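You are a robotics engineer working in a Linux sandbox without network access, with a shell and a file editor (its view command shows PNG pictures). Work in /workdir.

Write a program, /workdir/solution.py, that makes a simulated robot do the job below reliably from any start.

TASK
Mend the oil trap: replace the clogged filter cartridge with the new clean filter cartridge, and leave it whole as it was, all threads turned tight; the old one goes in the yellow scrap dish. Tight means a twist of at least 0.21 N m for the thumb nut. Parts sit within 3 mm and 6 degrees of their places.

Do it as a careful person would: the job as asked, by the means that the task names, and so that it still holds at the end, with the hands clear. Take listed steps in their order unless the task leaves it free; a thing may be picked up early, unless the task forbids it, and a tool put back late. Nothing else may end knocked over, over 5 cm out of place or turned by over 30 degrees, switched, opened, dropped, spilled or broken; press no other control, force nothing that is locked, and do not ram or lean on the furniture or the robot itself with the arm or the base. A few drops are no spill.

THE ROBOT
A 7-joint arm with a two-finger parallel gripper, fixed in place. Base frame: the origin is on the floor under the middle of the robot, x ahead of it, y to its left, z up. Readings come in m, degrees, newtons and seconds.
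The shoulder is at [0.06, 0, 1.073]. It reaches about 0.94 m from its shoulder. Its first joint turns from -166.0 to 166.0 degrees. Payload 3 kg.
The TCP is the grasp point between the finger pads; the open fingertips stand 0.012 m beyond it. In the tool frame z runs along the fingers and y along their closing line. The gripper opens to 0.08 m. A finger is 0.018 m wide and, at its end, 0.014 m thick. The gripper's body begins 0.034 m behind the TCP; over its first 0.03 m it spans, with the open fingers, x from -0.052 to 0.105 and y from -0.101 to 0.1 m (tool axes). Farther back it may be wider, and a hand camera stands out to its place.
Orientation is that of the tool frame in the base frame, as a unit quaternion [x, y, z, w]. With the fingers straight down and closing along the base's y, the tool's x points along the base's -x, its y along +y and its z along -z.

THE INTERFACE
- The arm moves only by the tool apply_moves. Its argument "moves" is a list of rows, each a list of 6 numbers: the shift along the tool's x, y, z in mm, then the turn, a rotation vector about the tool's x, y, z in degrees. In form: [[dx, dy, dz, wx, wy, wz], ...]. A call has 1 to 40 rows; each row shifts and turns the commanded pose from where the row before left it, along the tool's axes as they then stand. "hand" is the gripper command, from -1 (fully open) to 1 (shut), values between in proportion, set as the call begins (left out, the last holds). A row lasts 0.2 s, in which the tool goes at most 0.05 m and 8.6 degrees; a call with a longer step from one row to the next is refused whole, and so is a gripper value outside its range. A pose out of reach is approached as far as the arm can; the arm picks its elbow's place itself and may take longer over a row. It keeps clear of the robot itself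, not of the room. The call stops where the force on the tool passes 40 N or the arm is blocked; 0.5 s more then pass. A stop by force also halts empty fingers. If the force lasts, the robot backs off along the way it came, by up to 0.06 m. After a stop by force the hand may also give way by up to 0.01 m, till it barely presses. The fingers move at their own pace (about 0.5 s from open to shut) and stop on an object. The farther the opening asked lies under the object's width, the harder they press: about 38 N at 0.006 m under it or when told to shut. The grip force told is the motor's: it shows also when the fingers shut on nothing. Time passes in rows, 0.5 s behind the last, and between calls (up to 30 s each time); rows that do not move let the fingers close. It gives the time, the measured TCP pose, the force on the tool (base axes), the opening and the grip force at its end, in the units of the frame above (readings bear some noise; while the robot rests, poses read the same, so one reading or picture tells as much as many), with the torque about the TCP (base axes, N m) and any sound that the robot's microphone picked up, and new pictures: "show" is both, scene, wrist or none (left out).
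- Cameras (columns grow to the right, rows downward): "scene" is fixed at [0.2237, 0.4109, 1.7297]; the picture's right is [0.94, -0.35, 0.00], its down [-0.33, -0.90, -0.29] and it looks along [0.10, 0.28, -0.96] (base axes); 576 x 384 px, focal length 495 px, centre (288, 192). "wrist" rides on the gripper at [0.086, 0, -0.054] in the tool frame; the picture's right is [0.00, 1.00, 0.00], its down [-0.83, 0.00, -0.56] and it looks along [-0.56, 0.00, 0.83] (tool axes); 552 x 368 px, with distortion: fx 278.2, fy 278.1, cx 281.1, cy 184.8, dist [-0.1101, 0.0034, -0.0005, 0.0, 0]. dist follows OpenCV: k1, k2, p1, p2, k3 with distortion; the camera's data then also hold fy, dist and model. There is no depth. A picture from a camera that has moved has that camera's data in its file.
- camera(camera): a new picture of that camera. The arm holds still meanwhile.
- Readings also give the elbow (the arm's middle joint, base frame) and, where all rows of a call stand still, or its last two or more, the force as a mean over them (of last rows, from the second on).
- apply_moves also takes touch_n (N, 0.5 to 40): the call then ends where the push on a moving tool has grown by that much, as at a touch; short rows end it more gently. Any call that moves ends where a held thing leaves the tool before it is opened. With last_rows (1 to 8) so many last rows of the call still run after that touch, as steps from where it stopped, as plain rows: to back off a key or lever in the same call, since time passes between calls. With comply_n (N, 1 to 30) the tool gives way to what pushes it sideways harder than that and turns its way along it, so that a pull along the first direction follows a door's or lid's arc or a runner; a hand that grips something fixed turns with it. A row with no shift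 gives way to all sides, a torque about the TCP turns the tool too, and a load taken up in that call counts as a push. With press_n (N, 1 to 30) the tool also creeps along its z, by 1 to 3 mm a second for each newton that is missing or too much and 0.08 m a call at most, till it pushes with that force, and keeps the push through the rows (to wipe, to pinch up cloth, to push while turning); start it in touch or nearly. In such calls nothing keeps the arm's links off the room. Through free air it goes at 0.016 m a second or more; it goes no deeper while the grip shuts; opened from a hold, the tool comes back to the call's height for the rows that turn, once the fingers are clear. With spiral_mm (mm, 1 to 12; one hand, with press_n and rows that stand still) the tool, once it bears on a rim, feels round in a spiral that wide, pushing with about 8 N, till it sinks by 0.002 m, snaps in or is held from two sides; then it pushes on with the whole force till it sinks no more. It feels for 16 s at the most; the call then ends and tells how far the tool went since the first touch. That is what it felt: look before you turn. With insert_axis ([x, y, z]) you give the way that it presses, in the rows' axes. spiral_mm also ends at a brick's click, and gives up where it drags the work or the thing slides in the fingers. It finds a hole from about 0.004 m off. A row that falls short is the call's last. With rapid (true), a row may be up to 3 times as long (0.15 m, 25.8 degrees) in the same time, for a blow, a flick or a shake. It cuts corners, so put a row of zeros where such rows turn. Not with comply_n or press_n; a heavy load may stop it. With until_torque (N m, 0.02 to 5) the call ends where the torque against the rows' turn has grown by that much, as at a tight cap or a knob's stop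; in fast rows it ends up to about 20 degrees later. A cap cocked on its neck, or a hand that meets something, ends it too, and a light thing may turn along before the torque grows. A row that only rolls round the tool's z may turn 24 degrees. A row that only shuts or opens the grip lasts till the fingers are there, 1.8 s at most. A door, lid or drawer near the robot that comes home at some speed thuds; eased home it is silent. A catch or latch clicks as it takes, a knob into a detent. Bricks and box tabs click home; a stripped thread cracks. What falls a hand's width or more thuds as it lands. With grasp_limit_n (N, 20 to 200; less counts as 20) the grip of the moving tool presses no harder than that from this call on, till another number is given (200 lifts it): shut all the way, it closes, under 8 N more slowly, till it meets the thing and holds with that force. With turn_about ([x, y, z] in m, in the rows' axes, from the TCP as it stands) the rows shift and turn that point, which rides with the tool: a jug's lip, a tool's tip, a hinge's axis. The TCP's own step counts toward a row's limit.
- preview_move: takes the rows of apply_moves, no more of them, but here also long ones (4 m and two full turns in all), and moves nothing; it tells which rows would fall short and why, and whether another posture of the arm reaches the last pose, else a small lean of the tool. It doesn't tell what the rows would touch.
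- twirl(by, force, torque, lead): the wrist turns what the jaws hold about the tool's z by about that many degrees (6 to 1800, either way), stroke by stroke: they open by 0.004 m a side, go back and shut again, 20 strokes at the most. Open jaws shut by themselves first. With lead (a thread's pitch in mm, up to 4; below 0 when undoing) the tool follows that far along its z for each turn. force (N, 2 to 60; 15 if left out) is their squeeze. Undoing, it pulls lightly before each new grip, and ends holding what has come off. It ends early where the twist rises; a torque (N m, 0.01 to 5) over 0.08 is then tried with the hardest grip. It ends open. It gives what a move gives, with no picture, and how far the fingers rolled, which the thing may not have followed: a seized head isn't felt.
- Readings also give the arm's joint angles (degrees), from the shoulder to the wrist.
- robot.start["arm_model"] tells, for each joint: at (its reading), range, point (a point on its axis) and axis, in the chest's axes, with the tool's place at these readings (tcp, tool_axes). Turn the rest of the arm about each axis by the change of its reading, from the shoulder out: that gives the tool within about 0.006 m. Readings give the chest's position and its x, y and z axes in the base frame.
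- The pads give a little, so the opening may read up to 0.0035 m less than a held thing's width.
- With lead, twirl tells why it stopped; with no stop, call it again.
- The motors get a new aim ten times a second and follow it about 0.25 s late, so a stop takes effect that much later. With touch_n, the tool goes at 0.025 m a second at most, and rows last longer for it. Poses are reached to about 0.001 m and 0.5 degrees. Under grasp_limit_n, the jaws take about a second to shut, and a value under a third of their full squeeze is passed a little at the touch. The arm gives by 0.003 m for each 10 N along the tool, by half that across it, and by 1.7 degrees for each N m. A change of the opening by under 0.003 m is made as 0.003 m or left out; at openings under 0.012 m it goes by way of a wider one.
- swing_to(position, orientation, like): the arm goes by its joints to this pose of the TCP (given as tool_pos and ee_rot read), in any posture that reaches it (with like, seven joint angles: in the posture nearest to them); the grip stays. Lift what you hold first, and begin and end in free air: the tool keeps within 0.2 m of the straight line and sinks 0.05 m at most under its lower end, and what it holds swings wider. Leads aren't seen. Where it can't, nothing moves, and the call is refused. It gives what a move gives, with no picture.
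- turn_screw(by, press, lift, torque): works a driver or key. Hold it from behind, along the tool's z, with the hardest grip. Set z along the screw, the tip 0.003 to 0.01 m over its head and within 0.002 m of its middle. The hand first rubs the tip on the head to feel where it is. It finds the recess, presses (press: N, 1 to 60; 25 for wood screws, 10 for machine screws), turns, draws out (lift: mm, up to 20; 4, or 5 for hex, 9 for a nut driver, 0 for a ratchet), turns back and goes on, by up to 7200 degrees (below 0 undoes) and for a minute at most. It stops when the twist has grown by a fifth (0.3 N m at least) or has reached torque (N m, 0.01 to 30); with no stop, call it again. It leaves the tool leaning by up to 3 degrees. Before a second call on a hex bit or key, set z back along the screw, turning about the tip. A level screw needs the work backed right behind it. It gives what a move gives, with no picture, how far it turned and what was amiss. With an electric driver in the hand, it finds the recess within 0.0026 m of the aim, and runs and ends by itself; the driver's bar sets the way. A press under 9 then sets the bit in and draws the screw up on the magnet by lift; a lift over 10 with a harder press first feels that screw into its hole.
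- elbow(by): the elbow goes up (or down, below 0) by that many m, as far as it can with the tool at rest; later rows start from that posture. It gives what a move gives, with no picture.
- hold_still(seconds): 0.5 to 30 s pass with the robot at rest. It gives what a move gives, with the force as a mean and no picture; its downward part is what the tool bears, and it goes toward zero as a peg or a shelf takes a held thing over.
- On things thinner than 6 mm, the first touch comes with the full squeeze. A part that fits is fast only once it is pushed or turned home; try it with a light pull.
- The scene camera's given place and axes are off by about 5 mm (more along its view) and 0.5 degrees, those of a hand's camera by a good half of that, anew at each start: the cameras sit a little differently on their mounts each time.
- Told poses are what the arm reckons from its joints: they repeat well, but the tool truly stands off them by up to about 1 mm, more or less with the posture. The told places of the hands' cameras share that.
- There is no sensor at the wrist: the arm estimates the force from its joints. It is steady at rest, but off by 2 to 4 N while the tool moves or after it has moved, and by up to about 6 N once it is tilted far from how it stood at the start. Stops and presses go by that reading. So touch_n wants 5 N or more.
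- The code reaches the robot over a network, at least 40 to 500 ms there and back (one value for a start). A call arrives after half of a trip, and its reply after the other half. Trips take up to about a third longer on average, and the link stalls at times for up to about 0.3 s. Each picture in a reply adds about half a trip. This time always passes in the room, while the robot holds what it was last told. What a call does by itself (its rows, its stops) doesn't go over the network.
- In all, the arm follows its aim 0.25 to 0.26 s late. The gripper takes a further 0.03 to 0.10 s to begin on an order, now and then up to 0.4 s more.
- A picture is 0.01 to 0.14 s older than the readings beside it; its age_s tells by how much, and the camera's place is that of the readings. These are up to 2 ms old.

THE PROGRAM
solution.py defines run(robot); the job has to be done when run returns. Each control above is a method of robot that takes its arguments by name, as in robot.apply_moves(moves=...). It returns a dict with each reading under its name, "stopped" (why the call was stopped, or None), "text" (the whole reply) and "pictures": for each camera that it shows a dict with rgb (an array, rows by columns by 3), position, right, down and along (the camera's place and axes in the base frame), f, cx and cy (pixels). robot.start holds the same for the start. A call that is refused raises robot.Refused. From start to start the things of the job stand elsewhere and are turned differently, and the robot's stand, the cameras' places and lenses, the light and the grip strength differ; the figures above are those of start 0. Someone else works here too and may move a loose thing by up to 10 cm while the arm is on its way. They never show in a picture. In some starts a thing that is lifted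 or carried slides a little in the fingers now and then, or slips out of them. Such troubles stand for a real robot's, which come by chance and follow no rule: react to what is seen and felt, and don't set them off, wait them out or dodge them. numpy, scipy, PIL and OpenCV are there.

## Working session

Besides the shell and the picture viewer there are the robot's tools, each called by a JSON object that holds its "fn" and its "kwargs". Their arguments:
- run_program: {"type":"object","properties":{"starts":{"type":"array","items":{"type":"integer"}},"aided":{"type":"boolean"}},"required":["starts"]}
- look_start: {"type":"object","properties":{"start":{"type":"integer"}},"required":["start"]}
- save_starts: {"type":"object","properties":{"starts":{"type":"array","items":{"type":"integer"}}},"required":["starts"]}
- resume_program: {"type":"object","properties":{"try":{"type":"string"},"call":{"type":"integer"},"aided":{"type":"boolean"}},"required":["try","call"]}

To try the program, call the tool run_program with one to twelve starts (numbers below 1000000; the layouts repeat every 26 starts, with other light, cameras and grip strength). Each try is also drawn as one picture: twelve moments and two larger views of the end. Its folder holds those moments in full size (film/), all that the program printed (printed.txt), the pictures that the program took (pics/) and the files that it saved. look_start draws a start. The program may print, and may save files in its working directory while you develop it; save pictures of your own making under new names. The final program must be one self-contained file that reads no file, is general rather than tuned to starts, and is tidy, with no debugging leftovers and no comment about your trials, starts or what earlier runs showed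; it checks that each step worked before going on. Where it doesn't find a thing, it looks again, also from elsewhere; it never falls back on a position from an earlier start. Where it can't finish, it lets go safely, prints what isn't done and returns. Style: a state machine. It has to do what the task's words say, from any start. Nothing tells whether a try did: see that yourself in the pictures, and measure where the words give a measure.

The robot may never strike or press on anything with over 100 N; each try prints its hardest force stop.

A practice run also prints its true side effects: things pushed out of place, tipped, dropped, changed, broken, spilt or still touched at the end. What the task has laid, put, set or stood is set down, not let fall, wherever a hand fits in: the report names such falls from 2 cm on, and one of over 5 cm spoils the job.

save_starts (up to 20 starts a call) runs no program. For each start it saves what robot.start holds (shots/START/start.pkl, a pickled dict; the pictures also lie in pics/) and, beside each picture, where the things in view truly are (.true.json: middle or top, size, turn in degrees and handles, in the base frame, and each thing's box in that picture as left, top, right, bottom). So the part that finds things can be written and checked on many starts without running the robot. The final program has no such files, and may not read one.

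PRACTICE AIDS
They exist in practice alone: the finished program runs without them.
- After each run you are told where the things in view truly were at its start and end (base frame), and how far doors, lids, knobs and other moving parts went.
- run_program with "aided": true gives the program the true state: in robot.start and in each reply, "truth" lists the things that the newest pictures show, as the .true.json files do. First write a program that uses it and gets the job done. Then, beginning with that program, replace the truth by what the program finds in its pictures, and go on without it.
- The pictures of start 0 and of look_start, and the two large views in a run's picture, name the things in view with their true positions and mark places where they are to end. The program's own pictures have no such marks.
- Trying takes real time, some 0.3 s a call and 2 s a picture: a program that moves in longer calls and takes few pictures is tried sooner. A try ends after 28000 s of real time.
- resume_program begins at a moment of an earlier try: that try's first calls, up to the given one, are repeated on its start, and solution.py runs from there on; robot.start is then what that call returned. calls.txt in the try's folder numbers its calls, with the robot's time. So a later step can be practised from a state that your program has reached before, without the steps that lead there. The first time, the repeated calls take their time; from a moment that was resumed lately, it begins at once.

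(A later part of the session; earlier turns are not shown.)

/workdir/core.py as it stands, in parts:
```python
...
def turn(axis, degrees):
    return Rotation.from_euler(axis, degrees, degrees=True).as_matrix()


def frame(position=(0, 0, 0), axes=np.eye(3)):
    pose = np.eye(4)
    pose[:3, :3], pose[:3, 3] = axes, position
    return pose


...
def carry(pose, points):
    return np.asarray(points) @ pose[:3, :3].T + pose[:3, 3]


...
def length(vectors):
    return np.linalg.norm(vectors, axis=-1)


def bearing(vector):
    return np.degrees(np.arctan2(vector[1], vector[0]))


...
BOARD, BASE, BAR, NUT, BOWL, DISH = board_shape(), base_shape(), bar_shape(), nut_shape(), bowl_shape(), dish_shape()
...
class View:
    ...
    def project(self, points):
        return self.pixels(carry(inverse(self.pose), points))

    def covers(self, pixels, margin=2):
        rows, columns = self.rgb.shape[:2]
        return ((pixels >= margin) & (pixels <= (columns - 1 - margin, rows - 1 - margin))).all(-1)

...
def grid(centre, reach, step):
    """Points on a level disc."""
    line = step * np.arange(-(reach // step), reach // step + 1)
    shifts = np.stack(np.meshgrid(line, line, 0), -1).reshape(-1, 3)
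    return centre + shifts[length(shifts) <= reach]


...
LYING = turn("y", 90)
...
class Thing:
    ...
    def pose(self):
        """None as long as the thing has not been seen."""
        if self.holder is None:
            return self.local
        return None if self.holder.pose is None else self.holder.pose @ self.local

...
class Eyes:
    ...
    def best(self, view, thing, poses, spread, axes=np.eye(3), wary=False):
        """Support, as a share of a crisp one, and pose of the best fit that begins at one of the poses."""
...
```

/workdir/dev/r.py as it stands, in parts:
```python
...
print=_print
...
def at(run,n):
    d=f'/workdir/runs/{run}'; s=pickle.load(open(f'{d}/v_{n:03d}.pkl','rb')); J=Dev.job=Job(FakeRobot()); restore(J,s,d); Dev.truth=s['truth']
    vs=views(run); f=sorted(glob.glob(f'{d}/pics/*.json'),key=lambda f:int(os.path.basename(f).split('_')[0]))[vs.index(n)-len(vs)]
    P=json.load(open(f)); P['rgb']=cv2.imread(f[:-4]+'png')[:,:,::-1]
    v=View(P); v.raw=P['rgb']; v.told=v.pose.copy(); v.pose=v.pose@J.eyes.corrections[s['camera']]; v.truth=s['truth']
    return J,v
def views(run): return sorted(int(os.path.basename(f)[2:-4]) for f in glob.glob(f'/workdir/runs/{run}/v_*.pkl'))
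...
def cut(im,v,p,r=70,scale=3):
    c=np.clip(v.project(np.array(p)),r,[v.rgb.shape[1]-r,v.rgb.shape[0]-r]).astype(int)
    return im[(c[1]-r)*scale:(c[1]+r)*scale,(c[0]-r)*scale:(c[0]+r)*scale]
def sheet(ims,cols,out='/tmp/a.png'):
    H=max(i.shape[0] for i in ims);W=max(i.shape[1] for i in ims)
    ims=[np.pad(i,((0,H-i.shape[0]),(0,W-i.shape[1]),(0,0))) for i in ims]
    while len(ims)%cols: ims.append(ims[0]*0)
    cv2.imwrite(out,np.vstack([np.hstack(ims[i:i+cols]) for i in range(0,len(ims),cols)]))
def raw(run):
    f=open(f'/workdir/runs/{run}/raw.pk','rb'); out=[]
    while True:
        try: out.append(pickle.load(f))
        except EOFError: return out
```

```bash
cd /workdir; grep -n "=====\|PRINT" runs/041_start24/log.txt | tail -14; W=190 dev/lg 041_start24 160 179 all
```

```text
196:[170 368] ===== FIT_CLEAN
198:[171 369] PRINT Trying to fit the clean cartridge: the hand cannot get at the clean cartridge.
199:[171 369] ===== RECOVER
201:[172 370] ===== FIT_CLEAN
203:[173 371] PRINT Trying to fit the clean cartridge: the hand cannot get at the clean cartridge.
204:[173 371] ===== RECOVER
206:[174 372] ===== FIT_CLEAN
208:[175 373] PRINT Trying to fit the clean cartridge: the hand cannot get at the clean cartridge.
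209:[175 373] ===== RECOVER
211:[176 374] ===== FIT_CLEAN
213:[177 376] PRINT Trying to fit the clean cartridge: the hand cannot get at the clean cartridge.
214:[177 376] ===== GIVE_UP
217:[179 378] PRINT Not done: fit the clean cartridge; fit the bowl; fit the clamp bar; screw on the thumb nuts; tighten the thumb nuts; put the trap back; check the work.
218:[179 378] PRINT calls 179 sim 378s real 611s cpu 31s
[160 349] spot clean cartridge 1.33 [1.33] err [-0.1 0.3 -0. ]
[161 350] . apply 1 [-0.8 -0.8 0. -0.2 0. 0.1] {} -> [439.4 647.9 879.4] F [1.3, 0.0, 0.1] w 0.0521
[162 356] . apply 24 [ -0.3 -0.5 110.5 0.1 -0.2 0.1] {'touch_n': 11} -> [440.1 648.1 769.3] F [-0.5, 0.2, 0.8] w 0.0521
[163 356] spot clean cartridge 0.91 [0.91] err [-0.5 -0.3 -0. ]
[164 358] . apply 1 [0. 0. 0. 0. 0. 0.] {'hand': 1.0, gl: 25} -> [440. 648.1 769.4] F [-0.6, 0.1, 0.9] w 0.038
[164 358] clasp clean cartridge w 0.038 err [ 0.1 -0.1 0. ] tool-err [ 0.2 -0.1 -0. ] local [ 0.1 0.1 41.4]
[165 360] !! TRUE clean cartridge in hand [ 28.5 34. 113.2 89.7] [0.415, 0.612, 0.747] 90 145.0
[165 360] . apply 13 [-104.6 170.3 -140.8 0.1 0.1 -15.4] {} -> [439.8 648. 876.9] F [0.6, 0.9, 0.9] w 0.0132 ['stopped in row 4: the held thing left the tool; the commanded pose is now the m
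[165 360] PRINT Trying to fit the clean cartridge: the arm did not get where it was sent (stopped in row 4: the held thing left the tool; the commanded pose is now the measured one).
[165 360] ===== RECOVER
[166 361] !! TRUE clean cartridge at rest [-25. -35.8 -6. 90. ] [0.415, 0.612, 0.747] 90 145.0
[166 361] . apply 1 [0. 0. 0. 0. 0. 0.] {'hand': -0.3, gl: 200} -> [439.9 648.2 877.1] F [0.5, 0.9, 1.5] w 0.0521
[167 362] . apply 1 [-0. -0. -3.5 0. 0. 0. ] {} -> [439.8 647.9 880.5] F [0.4, 0.6, 0.2] w 0.0521
[168 364] . apply 6 [ 78.9 38. -129.8 -0.5 0.2 44.9] {} -> [ 394.1 569.6 1010. ] F [0.7, 0.6, 0.9] w 0.0521
[169 364] spot clean cartridge 1.03 [0.0, 0.37, 1.03] err [ 0.5 -0.3 -0.1] tilt 90.0/90
[169 364] seek clean cartridge err [ 0.5 -0.3 -0.1] tilt 90.0/90
[170 368] . apply 2 [0. 0. 0. 0. 0. 0.] {'touch_n': 22} -> [ 394.1 570.1 1010. ] F [0.8, 1.0, 1.0] w 0.0521
[170 368] ===== FIT_CLEAN
[171 369] . apply 1 [0. 0. 0. 0. 0. 0.] {'hand': -0.3, gl: 200} -> [ 394.1 570.1 1010. ] F [0.7, 1.0, 1.0] w 0.0521
[171 369] PRINT Trying to fit the clean cartridge: the hand cannot get at the clean cartridge.
[171 369] ===== RECOVER
[172 370] . apply 2 [0. 0. 0. 0. 0. 0.] {'touch_n': 22} -> [ 394.1 570.1 1010. ] F [0.9, 1.1, 1.2] w 0.0521
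[172 370] ===== FIT_CLEAN
[173 371] . apply 1 [0. 0. 0. 0. 0. 0.] {'hand': -0.3, gl: 200} -> [ 394.1 570.1 1010. ] F [0.8, 0.9, 1.2] w 0.0521
[173 371] PRINT Trying to fit the clean cartridge: the hand cannot get at the clean cartridge.
[173 371] ===== RECOVER
[174 372] . apply 2 [0. 0. 0. 0. 0. 0.] {'touch_n': 22} -> [ 394.1 570.1 1010. ] F [0.7, 1.0, 1.1] w 0.0521
[174 372] ===== FIT_CLEAN
[175 373] . apply 1 [0. 0. 0. 0. 0. 0.] {'hand': -0.3, gl: 200} -> [ 394.1 570.1 1010. ] F [0.8, 1.0, 1.0] w 0.0521
[175 373] PRINT Trying to fit the clean cartridge: the hand cannot get at the clean cartridge.
[175 373] ===== RECOVER
[176 374] . apply 2 [0. 0. 0. 0. 0. 0.] {'touch_n': 22} -> [ 394.1 570.1 1010. ] F [0.8, 1.0, 1.1] w 0.0521
[176 374] ===== FIT_CLEAN
[177 376] . apply 1 [0. 0. 0. 0. 0. 0.] {'hand': -0.3, gl: 200} -> [ 394.1 570.1 1010. ] F [0.8, 1.0, 1.1] w 0.0521
[177 376] PRINT Trying to fit the clean cartridge: the hand cannot get at the clean cartridge.
[177 376] ===== GIVE_UP
[178 377] . apply 1 [0. 0. 0. 0. 0. 0.] {'hand': -0.3, gl: 200} -> [ 394.1 570.1 1010. ] F [0.7, 1.1, 1.1] w 0.0521
[179 378] . apply 2 [-0. -0. -0.1 0. 0. 0. ] {'touch_n': 22} -> [ 394.1 570.1 1010. ] F [0.8, 1.0, 1.1] w 0.0521
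[179 378] PRINT Not done: fit the clean cartridge; fit the bowl; fit the clamp bar; screw on the nuts; tighten the thumb nuts; put the trap back; check the work.
[179 378] PRINT calls 179 sim 378s real 611s cpu 31s
```

```bash
cd /workdir && grep -n "=====\|PRINT" runs/041_start33/log.txt | tail -14; W=190 dev/lg 041_start33 180 225 all
```

```text
238:[202 461] ===== FIT_BOWL
254:[213 480] PRINT Trying to fit the bowl: the bowl does not stay where it is seen.
255:[213 480] ===== RECOVER
258:[214 483] ===== FIT_BOWL
265:[219 490] PRINT Trying to fit the bowl: the hand cannot get at the bowl.
266:[219 490] ===== RECOVER
269:[220 496] ===== FIT_BOWL
304:[248 560] PRINT Trying to fit the bowl: the bowl does not stay where it is seen.
305:[248 560] ===== RECOVER
308:[249 563] ===== FIT_BOWL
332:[267 594] PRINT Trying to fit the bowl: the bowl does not stay where it is seen.
333:[267 594] ===== GIVE_UP
336:[269 597] PRINT Not done: fit the bowl; fit the clamp bar; screw on the thumb nuts; tighten the thumb nuts; put the trap back; check the work.
337:[269 597] PRINT calls 269 sim 597s real 887s cpu 65s
[180 419] . apply 11 [-112. -103.6 -139.9 -0. 0.1 2. ] {} -> [365.2 654.4 907. ] F [-0.7, 1.9, 0.8] w 0.037
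[181 419] see_held clean cartridge True [1.01, 1.01] err [-0.4 0.6 0.2] tilt 0.9/1 tool-err [-0.1 0.7 -0.2] local [-0.9 -0.2 38.8]
[181 419] spot oil trap 1.18 [1.18] err [-0.7 -0.4 -0.5] dyaw -0.3
[182 422] . apply 1 [ 0.3 0.3 0. -0.2 0.8 0.1] {} -> [365.7 654.9 908.1] F [-0.6, 1.4, 0.9] w 0.037
[183 426] . apply 19 [-1.2 -0.2 86. 0. -0. 0.1] {'touch_n': 11} -> [365.8 655. 821.1] F [-1.8, 1.5, -0.8] w 0.037
[184 426] see_held clean cartridge True [1.04, 1.04] err [-0.3 0.1 0.3] tilt 0.2/1 tool-err [ 0.2 0.3 -0.3] local [-0.6 -0.1 39.8]
[184 426] spot oil trap 1.15 [1.15] err [-0.6 -0.2 -0.5] dyaw -0.3
[185 428] . apply 1 [-0. -0.1 -0. -0.1 -0.1 0.1] {} -> [365.7 655. 821.3] F [-1.8, 1.3, -0.9] w 0.037
[186 431] . apply 13 [-0.4 -0.3 35.6 -0. -0.1 0.1] {'touch_n': 7} -> [365.8 654.9 794.8] F [-1.6, 0.8, 0.6] w 0.037 ["stopped in row 10: the force on the tool changed by as much as was asked
[186 431] lower clean cartridge above 0.0 err [-0.3 0. 0. ] tilt 0.1/0 tool-err [ 0.2 0.2 -0. ] local [-0.6 -0.1 39.8]
[187 433] . apply 8 [-0.2 -0.1 12. 0. 0. 0. ] {'touch_n': 13} -> [366. 655.1 794.8] F [-1.8, 0.2, 0.5] w 0.037 ["stopped in row 6: the force on the tool changed by as much as was asked; the 
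[188 435] . apply 1 [0. 0. 0. 0. 0. 0.] {'hand': -0.3, gl: 200} -> [366. 655.1 794.8] F [-1.3, 1.7, -0.7] w 0.0519
[189 437] . apply 6 [ 1.3 0.5 -85.6 -0. 0. -0. ] {} -> [364.9 655.1 880. ] F [-1.0, 0.8, -0.4] w 0.0519
[190 437] spot oil trap 1.06 [1.06] err [-0.4 -0.2 -0.5] dyaw -0.3
[190 437] see_seated clean cartridge True [1.11] err [-0.4 -0.2 0. ]
[190 437] let_go clean cartridge err [-0.4 -0.2 0. ]
[190 437] ===== FIT_BOWL
[191 439] . apply 1 [0. 0. 0. 0. 0. 0.] {'hand': -0.92, gl: 200} -> [364.9 655. 879.9] F [-1.1, 1.0, -0.4] w 0.077
[192 442] . apply 11 [101.5 148.6 1.7 0.9 -0.6 -83.3] {} -> [183.8 581.6 879.3] F [-0.4, 0.6, 0.3] w 0.077
[193 442] spot bowl 1.29 [1.29] err [0.5 0.5 0. ]
[194 444] . apply 1 [-0.5 0.8 -0. -0.1 0. -0. ] {} -> [181.6 581.6 879.4] F [-0.8, -0.2, -0.3] w 0.077
[195 449] . apply 22 [ 0.3 -0.4 102.5 0. 0.1 -0. ] {'touch_n': 11} -> [181.9 581.7 776.9] F [-0.2, 1.9, 0.9] w 0.077
[196 452] . apply 1 [0. 0. 0. 0. 0. 0.] {'hand': 1.0, gl: 25} -> [182.1 581.7 777. ] F [-0.2, 1.9, 0.9] w 0.056
[196 452] clasp bowl w 0.056 err [0.3 0.4 0. ] tool-err [-0.2 -0.5 0. ] local [ 0.6 -0. 49. ]
[197 454] !! TRUE bowl in hand [ -2.6 -64.3 132.2 89.8] [0.235, 0.618, 0.757] 90 -56.0
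[197 454] . apply 13 [ 74.1 -180.8 -140.3 -0.1 -0.2 -26.7] {} -> [182. 581. 905.1] F [-1.1, 0.8, 0.6] w 0.0295 ['stopped in row 5: the held thing left the tool; the commanded pose is now the
[197 454] PRINT Trying to fit the bowl: the arm did not get where it was sent (stopped in row 5: the held thing left the tool; the commanded pose is now the measured one).
[197 454] ===== RECOVER
[198 455] !! TRUE bowl at rest [52.7 37.3 -4. 90. ] [0.235, 0.618, 0.757] 90 -56.0
[198 455] . apply 1 [0. 0. 0. 0. 0. 0.] {'hand': -0.92, gl: 200} -> [181.8 581.1 905.5] F [-1.0, 0.7, 1.1] w 0.0766
[199 456] . apply 1 [0. 0. 0. 0. 0. 0.] {} -> [181.8 581.1 905.5] F [-0.8, 0.7, 1.1] w 0.0766
[200 458] . apply 6 [ 79.2 38.3 -104.8 -0.1 0.1 44.8] {} -> [ 164.5 492.3 1009.8] F [-1.2, 3.5, 0.4] w 0.0766
[201 458] spot bowl 0.87 [0.25, 0.34, 0.87] err [83.8 -4.9 38.4] tilt 0.0/90
[201 458] seek bowl err [83.8 -4.9 38.4] tilt 0.0/90
[202 461] !! TRUE bowl at rest [-83.8 4.9 -38.4 90. ] [0.235, 0.618, 0.757] 90 -56.0
[202 461] . apply 2 [0. 0. 0. 0. 0. 0.] {'touch_n': 22} -> [ 164.3 492.8 1009.9] F [-1.8, 3.6, 0.4] w 0.0766
[202 461] ===== FIT_BOWL
[203 462] . apply 1 [0. 0. 0. 0. 0. 0.] {'hand': -0.92, gl: 200} -> [ 164.3 492.8 1009.9] F [-1.8, 3.8, 0.4] w 0.0766
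[204 465] . apply 7 [-135.6 -140.6 130. 0. 0.2 -14.3] {} -> [318.8 612.8 878.6] F [-2.6, 2.8, 0.6] w 0.0766
[205 465] spot bowl 0.63 [0.14, 0.63] err [102.6 4.5 38.4] tilt 0.0/90
[206 467] !! TRUE bowl at rest [-102.6 -4.5 -38.4 90. ] [0.235, 0.618, 0.757] 90 -56.0
[206 467] . apply 2 [ -9. -19.1 -1.7 0.2 -10.1 1.3] {} -> [336.9 623.1 882.2] F [-1.0, 0.1, -0.7] w 0.0766
[207 467] spot bowl 0.94 [0.32, 0.0, 0.94] err [ 33.2 103.9 4. ] tilt 0.0/90
[208 471] !! TRUE bowl at rest [ -33.2 -103.9 -4. 90. ] [0.235, 0.618, 0.757] 90 -56.0
[208 471] . apply 9 [-113.8 16.4 12.5 -5.1 9.9 -57.6] {} -> [267.3 722.4 879.5] F [-0.2, 1.2, 0.0] w 0.0766
[209 471] spot bowl 0.00 [0.34, 0.38, 0.57] err [ 33.2 103.9 4. ] tilt 0.0/90
[210 476] . apply 10 [ 63.3 55. -130.3 0. -0. 75.1] {} -> [ 242.9 635.1 1009.8] F [-1.8, 0.9, -1.5] w 0.0766
[211 476] spot bowl 0.93 [0.01, 0.07, 0.93] err [ 6.1 161. 4. ] tilt 0.0/90
[211 476] seek bowl err [ 6.1 161. 4. ] tilt 0.0/90
[212 480] !! TRUE bowl at rest [ -6.1 -161. -4. 90. ] [0.235, 0.618, 0.757] 90 -56.0
[212 480] . apply 10 [-121. -32.1 137.8 -6. -10. -67.6] {} -> [240.8 778.9 880.6] F [-0.2, 1.5, -2.1] w 0.0766
[213 480] spot bowl 0.61 [0.06, 0.46, 0.61] err [-34.4 44.4 4. ] tilt 0.0/90
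[213 480] PRINT Trying to fit the bowl: the bowl does not stay where it is seen.
[213 480] ===== RECOVER
[214 483] !! TRUE bowl at rest [ 34.4 -44.4 -4. 90. ] [0.235, 0.618, 0.757] 90 -56.0
[214 483] . apply 2 [-0.2 0. -1. 0. 0. 0. ] {'touch_n': 22} -> [240.9 778.9 882.2] F [-0.2, 1.6, -1.5] w 0.0766
[214 483] ===== FIT_BOWL
[215 484] . apply 1 [0. 0. 0. 0. 0. 0.] {'hand': -0.92, gl: 200} -> [240.9 778.8 882. ] F [-0.3, 1.7, -1.5] w 0.0766
[216 487] . apply 4 [ 54.1 110.1 -3.2 1.8 9.8 18.7] {} -> [200.2 663.4 880.1] F [-0.2, 0.6, -1.2] w 0.0766
[217 487] spot bowl 0.70 [0.15, 0.31, 0.7] err [ 9.6 131.6 4. ] tilt 0.0/90
[218 490] !! TRUE bowl at rest [ -9.6 -131.6 -4. 90. ] [0.235, 0.618, 0.757] 90 -56.0
[218 490] . apply 4 [-31.9 -90.9 0.1 -0.1 -0. -28.1] {} -> [245. 749.8 880.8] F [-0.6, 0.4, -1.3] w 0.0766
[219 490] spot bowl 0.67 [0.02, 0.3, 0.67] err [125.5 169.3 4. ] tilt 0.0/90
[219 490] PRINT Trying to fit the bowl: the hand cannot get at the bowl.
[219 490] ===== RECOVER
[220 496] !! TRUE bowl at rest [-125.5 -169.3 -4. 90. ] [0.235, 0.618, 0.757] 90 -56.0
[220 496] . apply 2 [0. 0. 0. 0. 0. 0.] {'touch_n': 22} -> [245. 748.8 880.7] F [-1.0, 0.2, -2.1] w 0.0766
[220 496] ===== FIT_BOWL
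[221 499] . apply 1 [0. 0. 0. 0. 0. 0.] {'hand': -0.92, gl: 200} -> [244.8 748.8 880.5] F [-1.0, 0.2, -2.1] w 0.0766
[222 503] . apply 16 [ -12.2 -103.9 6.4 18.7 -19.6 104.9] {} -> [359.7 787.3 881.6] F [0.9, 0.7, 0.6] w 0.0766
[223 503] spot bowl 0.65 [0.34, 0.39, 0.65] err [ 66.1 166.1 4. ] tilt 0.0/90
[224 506] !! TRUE bowl at rest [ -66.1 -166.1 -4. 90. ] [0.235, 0.618, 0.757] 90 -56.0
[224 506] . apply 5 [ 36. 45.3 -10. -6.2 10.2 -23.1] {} -> [302.4 783.4 881.9] F [-0.5, 1.8, -2.7] w 0.0766
[225 508] . apply 1 [-0.1 1.5 0.5 0. -0.2 0.1] {} -> [299.8 784.2 880.4] F [0.0, 1.2, -1.7] w 0.0766
```

```bash
cd /workdir && ls runs/041_start24/pics | tail -4; ls runs/041_start33/pics | tail -32 | tr '\n' ' '; cat dev/r.py dev/t.py
```

```text
199_wrist.json
199_wrist.png
205_wrist.json
205_wrist.png
275_wrist.json 275_wrist.png 278_wrist.json 278_wrist.png 280_wrist.json 280_wrist.png 282_wrist.json 282_wrist.png 284_wrist.json 284_wrist.png 286_wrist.json 286_wrist.png 288_wrist.json 288_wrist.png 290_wrist.json 290_wrist.png 295_wrist.json 295_wrist.png 297_wrist.json 297_wrist.png 299_wrist.json 299_wrist.png 301_wrist.json 301_wrist.png 303_wrist.json 303_wrist.png 306_wrist.json 306_wrist.png 308_wrist.json 308_wrist.png 310_wrist.json 310_wrist.png "offline replay: J,v = at('020_start3', 18)"
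import sys,os,subprocess; sys.path.insert(0,'/workdir/dev')
import pickle,glob,json,time,numpy as np,cv2
src=''.join(open(f).read() for f in sorted(glob.glob('/workdir/src/*.py')))+open('/workdir/dev/hooks.py').read()
exec(compile(src,'prog','exec'),globals())
print=_print
np.set_printoptions(precision=2,suppress=True,linewidth=200)
class FakeRobot:
    start=dict(tool_pos=[0,0,1],ee_rot=[0,1,0,0],width=0.08); start['joint angles']=[0]*7
    class Refused(Exception): pass
def at(run,n):
    d=f'/workdir/runs/{run}'; s=pickle.load(open(f'{d}/v_{n:03d}.pkl','rb')); J=Dev.job=Job(FakeRobot()); restore(J,s,d); Dev.truth=s['truth']
    vs=views(run); f=sorted(glob.glob(f'{d}/pics/*.json'),key=lambda f:int(os.path.basename(f).split('_')[0]))[vs.index(n)-len(vs)]
    P=json.load(open(f)); P['rgb']=cv2.imread(f[:-4]+'png')[:,:,::-1]
    v=View(P); v.raw=P['rgb']; v.told=v.pose.copy(); v.pose=v.pose@J.eyes.corrections[s['camera']]; v.truth=s['truth']
    return J,v
def views(run): return sorted(int(os.path.basename(f)[2:-4]) for f in glob.glob(f'/workdir/runs/{run}/v_*.pkl'))
def true_pose(thing):
    ts=[t for t in Dev.truth if t['name']==TRUE[thing.name]]
    if not ts: return None
    t=min(ts,key=lambda t:length(thing.middle-t.get('centre',t.get('top'))))
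    return upright(*(np.array(t['centre'])-thing.shape.middle),t['yaw'])
def draw(sightings,x,scale=3,im=None):
    v=sightings[0].view
    if im is None: im=cv2.resize(v.raw[:,:,::-1].copy(),None,fx=scale,fy=scale,interpolation=cv2.INTER_CUBIC)
    for s in sightings:
        m=s.misfit(x); px=s.view.pixels(carry(s.placed(x),s.points))
        for p,e,t in zip(px,m,s.trust):
            cv2.circle(im,tuple(int(round(c*16)) for c in (p+0.5)*scale-0.5),16,(0,255,0) if abs(e)<0.7 and t>0.4 else (0,255,255) if abs(e)<1.5 and t>0.2 else (0,0,255),-1,cv2.LINE_AA,4)
    return im
def overlay(v,shape,pose,bl=(),scale=3,im=None):
    I=inverse(v.pose); s=Sighting(v,shape,lambda x:I@pose,[(a,I@b) for a,b in bl]); s.measure(0,2)
    return draw([s],0,scale,im=im)
def cut(im,v,p,r=70,scale=3):
    c=np.clip(v.project(np.array(p)),r,[v.rgb.shape[1]-r,v.rgb.shape[0]-r]).astype(int)
    return im[(c[1]-r)*scale:(c[1]+r)*scale,(c[0]-r)*scale:(c[0]+r)*scale]
def sheet(ims,cols,out='/tmp/a.png'):
    H=max(i.shape[0] for i in ims);W=max(i.shape[1] for i in ims)
    ims=[np.pad(i,((0,H-i.shape[0]),(0,W-i.shape[1]),(0,0))) for i in ims]
    while len(ims)%cols: ims.append(ims[0]*0)
    cv2.imwrite(out,np.vstack([np.hstack(ims[i:i+cols]) for i in range(0,len(ims),cols)]))
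def raw(run):
    f=open(f'/workdir/runs/{run}/raw.pk','rb'); out=[]
    while True:
        try: out.append(pickle.load(f))
        except EOFError: return out
import sys,pickle,glob,time,json; sys.path.insert(0,'/workdir')
import numpy as np
np.set_printoptions(precision=4,suppress=True,linewidth=170)
def build():
    src=''.join(open(f).read() for f in sorted(glob.glob('/workdir/src/*.py')))
    open('/workdir/core.py','w').write(src)
build()
from core import *
def load(name):
    P=pickle.load(open(f'/workdir/runs/{name}.pkl','rb')); v=View(P); v.tool=frame(P['tool_pos'],P['R']); v.width=P['width']; v.truth=P['truth']; v.raw=P['rgb']; v.told=v.pose.copy(); v.name=name
    return v
def truth(v,name): return [t for t in v.truth if t['name']==name]
def draw(sightings,x,scale=3,crop=None,im=None):
    v=sightings[0].view
    if im is None: im=cv2.resize(v.raw[:,:,::-1].copy(),None,fx=scale,fy=scale,interpolation=cv2.INTER_CUBIC)
    for s in sightings:
        m=s.misfit(x); px=s.view.pixels(carry(s.placed(x),s.points))
        for p,e,t in zip(px,m,s.trust):
            cv2.circle(im,tuple(int(round(c*16)) for c in (p+0.5)*scale-0.5),20,(0,255,0) if abs(e)<0.7 and t>0.4 else (0,255,255) if abs(e)<1.5 and t>0.2 else (0,0,255),-1,cv2.LINE_AA,4)
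    if crop: im=im[int(crop[1]*scale):int(crop[3]*scale),int(crop[0]*scale):int(crop[2]*scale)]
    return im
def sheet(ims,cols,out='/tmp/a.png'):
    H=max(i.shape[0] for i in ims);W=max(i.shape[1] for i in ims)
    ims=[np.pad(i,((0,H-i.shape[0]),(0,W-i.shape[1]),(0,0))) for i in ims]
    while len(ims)%cols: ims.append(ims[0]*0)
    cv2.imwrite(out,np.vstack([np.hstack(ims[i:i+cols]) for i in range(0,len(ims),cols)]))
def back(v,px,pose,axis,val):
    "pixel -> point on plane coordinate[axis]=val, in the frame in which the camera has `pose`"
    K=np.array([[v.focal[0],0,v.centre[0]],[0,v.focal[1],v.centre[1]],[0,0,1]])
    u=cv2.undistortPointsIter(np.array(px,float).reshape(-1,1,2),K,v.dist,None,None,(3,50,1e-9)).reshape(-1,2)
    d=np.c_[u,np.ones(len(u))]@pose[:3,:3].T; o=pose[:3,3]
    return o+d*((val-o[axis])/d[:,axis])[:,None]
MT=frame((0.0858,-0.0003,-0.0538),np.array([[0,-0.8269,-0.5623],[1,0,0],[0,-0.5623,0.8269]]))
def shot(s,cam='scene'):
    d=pickle.load(open(f'/workdir/shots/{s}/start.pkl','rb')); P=d['pictures'][cam]; v=View(P); v.raw=P['rgb']; v.name=str(s)
    v.truth=json.load(open(glob.glob(f'/workdir/shots/{s}/pics/*{cam}*.true.json')[0]))['things']; return v
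SHOTS=list(range(27))+[30,37,43,46,52,78,104,1004,5017,90001,777777]
def overlay(v,shape,pose,bl=(),scale=3,im=None):
    I=inverse(v.pose); s=Sighting(v,shape,lambda x:I@pose,[(a,I@b) for a,b in bl]); s.measure(0,2)
    return draw([s],0,scale,im=im)
def cut(im,v,p,r=70,scale=3):
    c=np.clip(v.project(np.array(p)),r,[v.rgb.shape[1]-r,v.rgb.shape[0]-r]).astype(int)
    return im[(c[1]-r)*scale:(c[1]+r)*scale,(c[0]-r)*scale:(c[0]+r)*scale]
```

```bash
cd /workdir && cat > /tmp/s1.py <<'E'
exec(open('/workdir/dev/r.py').read())
ims=[]
for run,n in (('041_start24',169),('041_start33',201),('041_start33',205),('041_start33',211)):
    J,v=at(run,n); ims.append(v.raw[:,:,::-1].copy())
sheet(ims,2)
J,v=at('041_start33',201); print([t for t in v.truth if 'bowl' in t['name']])
E
python3 /tmp/s1.py
```

```text
[{'name': 'trap bowl', 'centre': [0.235, 0.618, 0.757], 'size': [0.058, 0.058, 0.066], 'yaw': -56.0, 'tilt': 90, 'foot_top_z': [0.721, 0.793]}]
```

View /tmp/a.png

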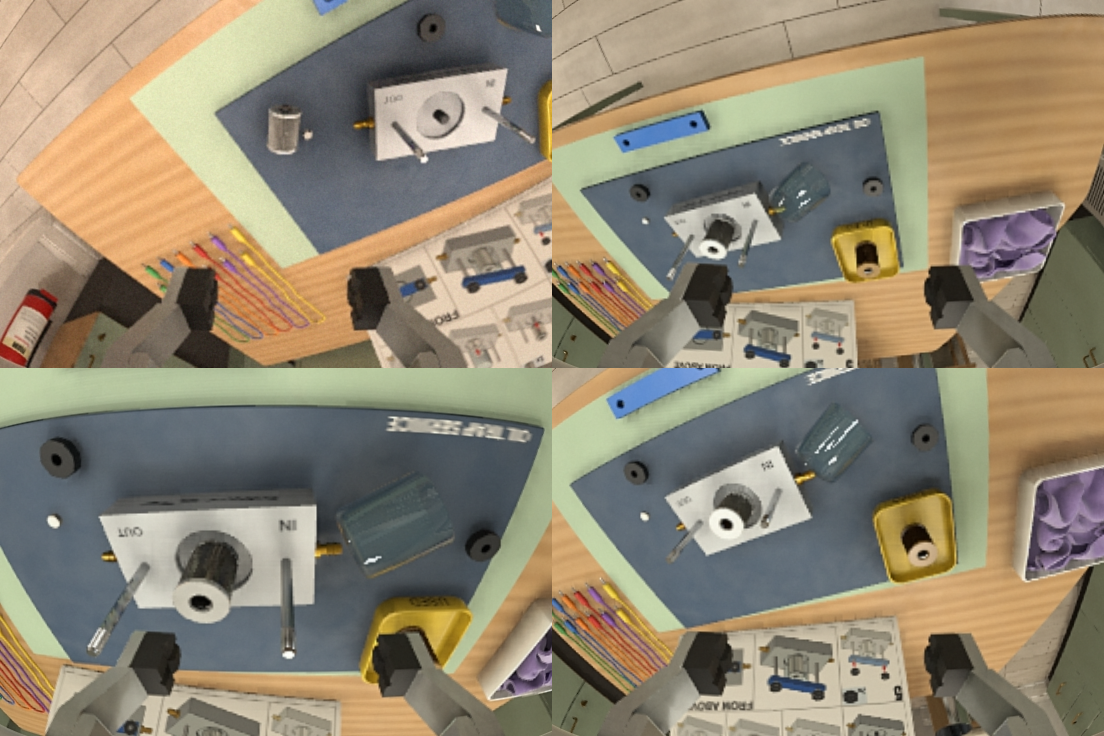

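```bash
cd /workdir && ls runs | tr '\n' ' ' | cut -c1-1500; echo; for f in runs/02[2-4]_*/log.txt runs/033_*/log.txt runs/041_*/log.txt; do grep -H -B1 -A4 "PRINT.*\(left the tool\|slipped\)" $f | grep "TRUE\|PRINT\|apply" | cut -c6-215 | head -4; done
```

```text
002_start1 005_start3 006_start3 007_start3 008_start3 009_start3 010_start3 011_start3 012_start3 013_start3 014_start3 015_start3 016_start3 017_start3 018_start0 018_start1 018_start11 018_start17 018_start21 018_start22 018_start26 018_start4 018_start43 018_start8 019_start13 019_start3 020_start1 020_start13 020_start3 020_start8 021_start1 021_start13 021_start3 021_start8 022_start0 022_start2 022_start4 022_start5 023_start0 023_start11 023_start18 023_start2 023_start22 023_start4 023_start7 023_start9 024_start0 024_start10 024_start11 024_start12 024_start14 024_start15 024_start18 024_start6 025_start16 025_start18 026_start18 027_start18 028_start18 029_start18 030_start18 031_start18 032_start18 033_start18 033_start27 033_start29 033_start31 033_start34 033_start39 033_start42 033_start45 033_start46 033_start47 033_start49 033_start69 039_start29 040_start46 041_start234 041_start24 041_start25 041_start28 041_start29 041_start30 041_start33 041_start35 041_start46 041_start48 041_start69 041_start95 

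033_start18/log.txt-[199 397]   . apply 11 [ -48.  -112.9 -139.8    0.1   -0.1  -31.5] {} -> [127.  650.3 892.7] F [-0.3, -1.2, -0.1] w 0.04 ['stopped in row 5: the held thing left the tool; the commanded pose 
033_start18/log.txt:[199 397] PRINT Trying to fit the bowl: the arm did not get where it was sent (stopped in row 5: the held thing left the tool; the commanded pose is now the measured one).
033_start18/log.txt-[200 398] !! TRUE bowl at rest [ 1.9 -1.6  0.   0. ] [0.129, 0.649, 0.761] 0 -57.0
033_start18/log.txt-[200 398]   . apply 1 [0. 0. 0. 0. 0. 0.] {'hand': -0.92, 'grasp_limit_n': 200} -> [126.9 650.8 892.3] F [0.6, -1.3, -0.4] w 0.077 []
033_start31/log.txt-[123 277]   . apply 36 [  1.1  -0.5 148.2  -0.   -0.2   0. ] {'touch_n': 7} -> [647.3 466.5 869.9] F [-1.0, -1.6, 0.2] w 0.0 ['heard: thud', 'stopped in row 3: the held thing left the tool; 
033_start31/log.txt:[123 277] PRINT Trying to take off the thumb nuts: the second thumb nut has slipped out of the fingers.
033_start31/log.txt-[124 279]   . apply 1 [0. 0. 0. 0. 0. 0.] {'hand': -0.05, 'grasp_limit_n': 200} -> [647.4 466.4 869.6] F [-1.5, -1.8, 0.1] w 0.0418 []
033_start31/log.txt-[125 280]   . apply 4 [ -0.   -0.  -10.1   0.    0.    0. ] {} -> [647.4 466.4 879.9] F [-0.8, -1.7, -0.7] w 0.0418 []
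033_start39/log.txt-[199 379]   . apply 23 [ -13.1 -168.6 -140.8    0.1    0.3 -127.5] {} -> [258.  535.5 884.1] F [-1.1, -1.6, 1.0] w 0.0 ['heard: thud', 'stopped in row 6: the held thing left the tool; the co
033_start39/log.txt:[199 379] PRINT Trying to fit the clamp bar: the arm did not get where it was sent (stopped in row 6: the held thing left the tool; the commanded pose is now the measured one).
033_start39/log.txt-[200 380] !! TRUE clamp bar at rest [ 1.9 -1.7  0.   0. ] [0.26, 0.534, 0.734] 0 -135.0
033_start39/log.txt-[200 380]   . apply 1 [0. 0. 0. 0. 0. 0.] {'hand': 0.0, 'grasp_limit_n': 200} -> [257.9 535.4 884.3] F [-1.5, -1.4, 1.1] w 0.04 []
033_start45/log.txt-[133 326]   . apply 21 [ 107.3  119.3  -17.6    0.3   -0.3 -141.1] {} -> [350.7 668.3 882.8] F [0.4, 1.0, 0.7] w 0.0 ['stopped in row 5: the held thing left the tool; the commanded pose is n
033_start45/log.txt:[133 326] PRINT Trying to take off the clamp bar: the arm did not get where it was sent (stopped in row 5: the held thing left the tool; the commanded pose is now the measured one).
033_start45/log.txt-[134 327] !! TRUE clamp bar at rest [ 6.4  9.8 93.   0. ] [0.357, 0.678, 0.827] 0 39.0
033_start45/log.txt-[134 327]   . apply 1 [0. 0. 0. 0. 0. 0.] {'hand': 0.0, 'grasp_limit_n': 200} -> [351.  668.3 882.8] F [-0.2, 1.2, 0.2] w 0.0399 []
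041_start24/log.txt-[165 360]   . apply 13 [-104.6  170.3 -140.8    0.1    0.1  -15.4] {} -> [439.8 648.  876.9] F [0.6, 0.9, 0.9] w 0.0132 ['stopped in row 4: the held thing left the tool; the commanded pose i
041_start24/log.txt:[165 360] PRINT Trying to fit the clean cartridge: the arm did not get where it was sent (stopped in row 4: the held thing left the tool; the commanded pose is now the measured one).
041_start24/log.txt-[166 361] !! TRUE clean cartridge at rest [-25.  -35.8  -6.   90. ] [0.415, 0.612, 0.747] 90 145.0
041_start24/log.txt-[166 361]   . apply 1 [0. 0. 0. 0. 0. 0.] {'hand': -0.3, 'grasp_limit_n': 200} -> [439.9 648.2 877.1] F [0.5, 0.9, 1.5] w 0.0521 []
041_start33/log.txt-[197 454]   . apply 13 [  74.1 -180.8 -140.3   -0.1   -0.2  -26.7] {} -> [182.  581.  905.1] F [-1.1, 0.8, 0.6] w 0.0295 ['stopped in row 5: the held thing left the tool; the commanded pose 
041_start33/log.txt:[197 454] PRINT Trying to fit the bowl: the arm did not get where it was sent (stopped in row 5: the held thing left the tool; the commanded pose is now the measured one).
041_start33/log.txt-[198 455] !! TRUE bowl at rest [52.7 37.3 -4.  90. ] [0.235, 0.618, 0.757] 90 -56.0
041_start33/log.txt-[198 455]   . apply 1 [0. 0. 0. 0. 0. 0.] {'hand': -0.92, 'grasp_limit_n': 200} -> [181.8 581.1 905.5] F [-1.0, 0.7, 1.1] w 0.0766 []
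```

```bash
cd /workdir && W=150 dev/lg 041_start234 0 75 | cut -c1-150 | head -70; W=200 dev/lg 041_start69 0 12 all | head -24
```

```text
[0 0] ===== SURVEY
[2 1] spot oil trap 0.79 [0.98, 0.98, 0.98, 0.79] err [ 1.1 -4.5 -0.5] dyaw 0.2
[2 1] spot scrap dish 1.04 [1.04] err [ 0.9 -5.6 0. ] tilt 0.0/None dyaw 0.1
[2 1] spot clean cartridge 1.11 [1.11] err [-612.9 -29.6 -0.1] tilt 90.0/90
[2 1] ===== CALIBRATE
[8 19] spot oil trap 0.99 [0.37, 0.99] err [-1.1 -1.2 -4.3] dyaw 0.2
[10 24] spot oil trap 0.94 [0.94, 0.94] err [ 2.1 -0.5 -4.3] dyaw 0.2
[12 30] spot oil trap 0.93 [0.93, 0.93] err [ 0.1 2. -4.2] dyaw 0.2
[12 30] calibrate True [0.96, 3.47, -2.26, -0.01, 0.04, -0.01] err [ 0.3 0.1 -0.5] dyaw 0.2
[12 30] ===== READY_CARTRIDGE
[13 33] !! TRUE clean cartridge at rest [613.8 25.1 0.1 0. ] [0.593, 0.615, 0.739] 90 86.0
[15 39] spot clean cartridge 0.00 [0.1, 0.56, 0.29] err [-613.8 -25.1 -0.1] tilt 90.0/90
[17 44] spot clean cartridge 0.65 [0.14, 0.65, 0.27] err [-618.2 -16.8 -0.1] tilt 90.0/90
[18 50] !! TRUE clean cartridge at rest [618.2 16.8 0.1 -0. ] [0.593, 0.615, 0.739] 90 86.0
[19 50] spot clean cartridge 0.00 [0.1, 0.37, 0.38] err [-618.2 -16.8 -0.1] tilt 90.0/90
[21 57] spot clean cartridge 0.00 [0.0, 0.37, 0.05] err [-618.2 -16.8 -0.1] tilt 90.0/90
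[23 63] spot clean cartridge 0.00 [0.28, 0.34, 0.3] err [-618.2 -16.8 -0.1] tilt 90.0/90
[25 67] spot clean cartridge 0.00 [0.0, 0.0, 0.33] err [-618.2 -16.8 -0.1] tilt 90.0/90
[27 72] spot clean cartridge 0.00 [0.0, 0.0, 0.64] err [-618.2 -16.8 -0.1] tilt 90.0/90
[30 77] spot clean cartridge 0.00 [0.0, 0.0, 0.25] err [-618.2 -16.8 -0.1] tilt 90.0/90
[32 83] spot clean cartridge 0.00 [0.43, 0.48, 0.45] err [-618.2 -16.8 -0.1] tilt 90.0/90
[34 87] spot clean cartridge 0.00 [0.24, 0.42, 0.41] err [-618.2 -16.8 -0.1] tilt 90.0/90
[34 87] seek clean cartridge err [-618.2 -16.8 -0.1] tilt 90.0/90
[36 92] spot clean cartridge 0.00 [0.24, 0.37, 0.28] err [-618.2 -16.8 -0.1] tilt 90.0/90
[38 98] spot clean cartridge 0.65 [0.6, 0.65, 0.3] err [-618.6 -24.6 -0.1] tilt 90.0/90
[39 103] !! TRUE clean cartridge at rest [618.6 24.6 0.1 -0. ] [0.593, 0.615, 0.739] 90 86.0
[40 103] spot clean cartridge 0.00 [0.16, 0.36, 0.43] err [-618.6 -24.6 -0.1] tilt 90.0/90
[42 111] spot clean cartridge 0.00 [0.0, 0.4, 0.05] err [-618.6 -24.6 -0.1] tilt 90.0/90
[44 116] spot clean cartridge 0.00 [0.21, 0.29, 0.3] err [-618.6 -24.6 -0.1] tilt 90.0/90
[46 120] spot clean cartridge 0.00 [0.0, 0.0, 0.33] err [-618.6 -24.6 -0.1] tilt 90.0/90
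[49 126] spot clean cartridge 0.00 [0.0, 0.0, 0.54] err [-618.6 -24.6 -0.1] tilt 90.0/90
[51 129] spot clean cartridge 0.00 [0.0, 0.0, 0.27] err [-618.6 -24.6 -0.1] tilt 90.0/90
[54 136] spot clean cartridge 0.00 [0.32, 0.44, 0.45] err [-618.6 -24.6 -0.1] tilt 90.0/90
[56 140] spot clean cartridge 0.00 [0.0, 0.42, 0.45] err [-618.6 -24.6 -0.1] tilt 90.0/90
[56 140] seek clean cartridge err [-618.6 -24.6 -0.1] tilt 90.0/90
[58 145] spot clean cartridge 0.00 [0.16, 0.37, 0.23] err [-618.6 -24.6 -0.1] tilt 90.0/90
[60 150] spot clean cartridge 0.63 [0.52, 0.63, 0.24] err [-618.6 -16.1 -0.1] tilt 90.0/90
[61 156] !! TRUE clean cartridge at rest [618.6 16.1 0.1 -0. ] [0.593, 0.615, 0.739] 90 86.0
[62 156] spot clean cartridge 0.00 [0.09, 0.33, 0.43] err [-618.6 -16.1 -0.1] tilt 90.0/90
[64 164] spot clean cartridge 0.00 [0.0, 0.36, 0.05] err [-618.6 -16.1 -0.1] tilt 90.0/90
[66 169] spot clean cartridge 0.00 [0.27, 0.38, 0.32] err [-618.6 -16.1 -0.1] tilt 90.0/90
[68 173] spot clean cartridge 0.00 [0.0, 0.0, 0.28] err [-618.6 -16.1 -0.1] tilt 90.0/90
[70 178] spot clean cartridge 0.00 [0.0, 0.0, 0.62] err [-618.6 -16.1 -0.1] tilt 90.0/90
[72 181] spot clean cartridge 0.00 [0.0, 0.0, 0.28] err [-618.6 -16.1 -0.1] tilt 90.0/90
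[74 186] spot clean cartridge 0.00 [0.42, 0.44, 0.43] err [-618.6 -16.1 -0.1] tilt 90.0/90
[0 0] ===== SURVEY
[1 1] . hold_ 0 {'seconds': 0.5} -> [-166.6 505.6 1016.3] F [0.0, 0.1, 0.0] w 0.0801
[2 1] spot oil trap 0.81 [0.61, 0.97, 0.59, 0.81] err [ 1.1 -2. -0.5] dyaw 0.2
[2 1] spot scrap dish 1.04 [1.04] err [ 3. -4.5 -0. ] tilt 0.0/None dyaw 0.2
[2 1] spot clean cartridge 0.00 [0.44] at None
[3 16] . apply 18 [ 195.9 -23.9 -56.7 0. 0. -139. ] {} -> [-192.5 423. 1035.9] F [-0.6, 1.2, -1.2] w 0.0801 ["out of reach, approached as far as the arm can: row 7 (row 7: the arm would meet the robot
[4 17] . apply 18 [144.2 46.7 -36.8 0.3 -0.1 -91.8] {} -> [-193.2 422.1 1035.6] F [0.2, 0.8, -1.3] w 0.0801 ["out of reach, approached as far as the arm can: row 1 (row 1: the arm would meet the robot
[4 17] PRINT Trying to find the things: the arm did not get where it was sent (out of reach).
[4 17] ===== RECOVER
[5 18] . apply 2 [0. 0. 0. 0. 0. 0.] {'touch_n': 22} -> [-193.1 422.2 1035.6] F [0.2, 0.7, -1.4] w 0.0801
[6 21] . swing 0 {'position': [0.27, 0.48, 1.07], 'orientation': [-0.55, 0.84, -0.0, -0.0], 'like': [66.58, -8.0, 0.0, 128.0, 0.0, 60.0, -0.0]} -> [ 267.1 476.8 1072.4] F [-1.2, 1.0, -0.5] w 0.0801
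[7 22] . apply 2 [0. 0. 0. 0. 0. 0.] {'touch_n': 22} -> [ 266.6 477. 1072.5] F [-1.1, 1.0, -0.5] w 0.0801
[7 22] ===== SURVEY
[8 24] . hold_ 0 {'seconds': 0.5} -> [ 266.7 477. 1072.5] F [-1.2, 1.0, -0.5] w 0.0801
[9 24] spot clean cartridge 0.00 [0.52] at None
[10 28] . apply 7 [122.5 193.6 -0.4 0.1 0.1 -25.1] {} -> [ 49.4 399.2 1074. ] F [-0.4, 1.1, -2.1] w 0.0801
[11 28] spot clean cartridge 0.00 [0.43] at None
[12 33] . apply 10 [ 14.6 -326.9 0.6 -0.1 -0.2 50.2] {} -> [ 360. 264.5 1073.5] F [-0.9, -0.7, 0.0] w 0.0801
```

```bash
cd /workdir
cat > /tmp/s2.py <<'E'
exec(open('/workdir/dev/r.py').read())
run='041_start33'
for n in [n for n in views(run) if n>200][:30]:
    J,v=at(run,n); b=J.bench; e=J.eyes
    c=np.array([0.235,0.618,0.757]); px=v.project(c)
    if not v.covers(px,10): print(n,'out'); continue
    out=[]
    for hd in (34,214):
        P=frame(c,turn('z',hd)@LYING)@frame(-BOWL.middle)
        s,p=e.best(v,b.bowl,[frame(d)@P for d in grid(0,0.002,0.002)],(0.003,0.003,0,0,0,3))
        out.append('%.2f %s %.0f'%(s,((carry(p,BOWL.middle)-c)*1e3).round(1),bearing(p[:3,2])))
    print(n,px.round(),'%.2f'%length(v.pose[:3,3]-c),out)
ims=[]
for n in (205,207,217):
    J,v=at(run,n); P=frame(c,turn('z',34)@LYING)@frame(-BOWL.middle)
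    ims.append(cut(cv2.resize(v.raw[:,:,::-1].copy(),None,fx=2,fy=2,interpolation=cv2.INTER_CUBIC),v,c,80,2))
J,v=at('041_start234',27); ims.append(cv2.resize(v.raw[:,:,::-1].copy(),None,fx=.87,fy=.87))
J,v=at('041_start234',2); ims.append(cv2.resize(v.raw[:,:,::-1].copy(),None,fx=.83,fy=.83))
cv2.imwrite('/tmp/a.png',np.vstack([np.hstack(ims[:3]),np.hstack([cv2.resize(i,(480,320)) for i in ims[3:]])]))
E
python3 /tmp/s2.py
```

```text
201 [248. 194.] 0.38 ['1.09 [ 1.8 -0.9  0. ] 33', '1.15 [-1.3 -3.  -0. ] -147']
205 [390. 158.] 0.22 ['0.93 [-0.5 -0.1 -0. ] 34', '0.89 [-0.8  0.4 -0. ] -147']
207 [426. 115.] 0.21 ['1.00 [-0.6  0.8 -0. ] 34', '0.89 [-0.5  0.7  0. ] -146']
209 [432. 113.] 0.22 ['1.36 [-1.1 -0.4 -0. ] 33', '1.20 [-4.5 -1.5  0. ] -145']
211 [281.  76.] 0.32 ['1.05 [-0.6 -0.8 -0. ] 33', '1.16 [-2.  -1.6 -0. ] -147']
213 out
217 [270.  61.] 0.18 ['1.18 [-1.1 -1.3 -0. ] 34', '1.14 [-1.8 -1.8 -0. ] -146']
219 [464.  70.] 0.22 ['1.03 [-0.8 -0.2 -0. ] 33', '1.08 [-4.5 -1.9 -0. ] -146']
223 out
226 out
228 out
230 out
232 out
234 [336. 211.] 0.41 ['1.15 [-0.3  1.5 -0. ] 32', '1.14 [-2.9 -0.3  0. ] -148']
236 [154.  99.] 0.35 ['1.23 [-0.8 -0.6 -0. ] 34', '1.19 [-1.5 -0.8  0. ] -146']
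238 [377. 143.] 0.36 ['0.93 [ 0.3  0.5 -0. ] 33', '0.91 [-0.3  0.3 -0. ] -148']
240 out
242 out
244 out
246 [192. 195.] 0.40 ['1.28 [ 0.8 -2.3  0. ] 33', '1.33 [-1.7 -4.  -0. ] -147']
248 [141.  49.] 0.34 ['1.18 [-0.5 -1.8 -0. ] 33', '1.25 [-3.8 -3.9 -0. ] -147']
252 out
254 [122.  20.] 0.35 ['1.20 [-1.7 -2.3 -0. ] 34', '1.20 [-3.7 -3.6 -0. ] -147']
256 out
258 [122.  19.] 0.35 ['1.14 [-0.7 -1.5 -0. ] 34', '1.25 [-4.3 -3.9 -0. ] -146']
260 out
263 [123.  16.] 0.35 ['1.17 [-1.6 -2.2 -0. ] 33', '1.17 [-3.8 -3.7 -0. ] -146']
265 out
267 [121.  15.] 0.35 ['1.12 [-0.4 -1.3  0. ] 34', '1.20 [-3.6 -3.4 -0. ] -146']
```

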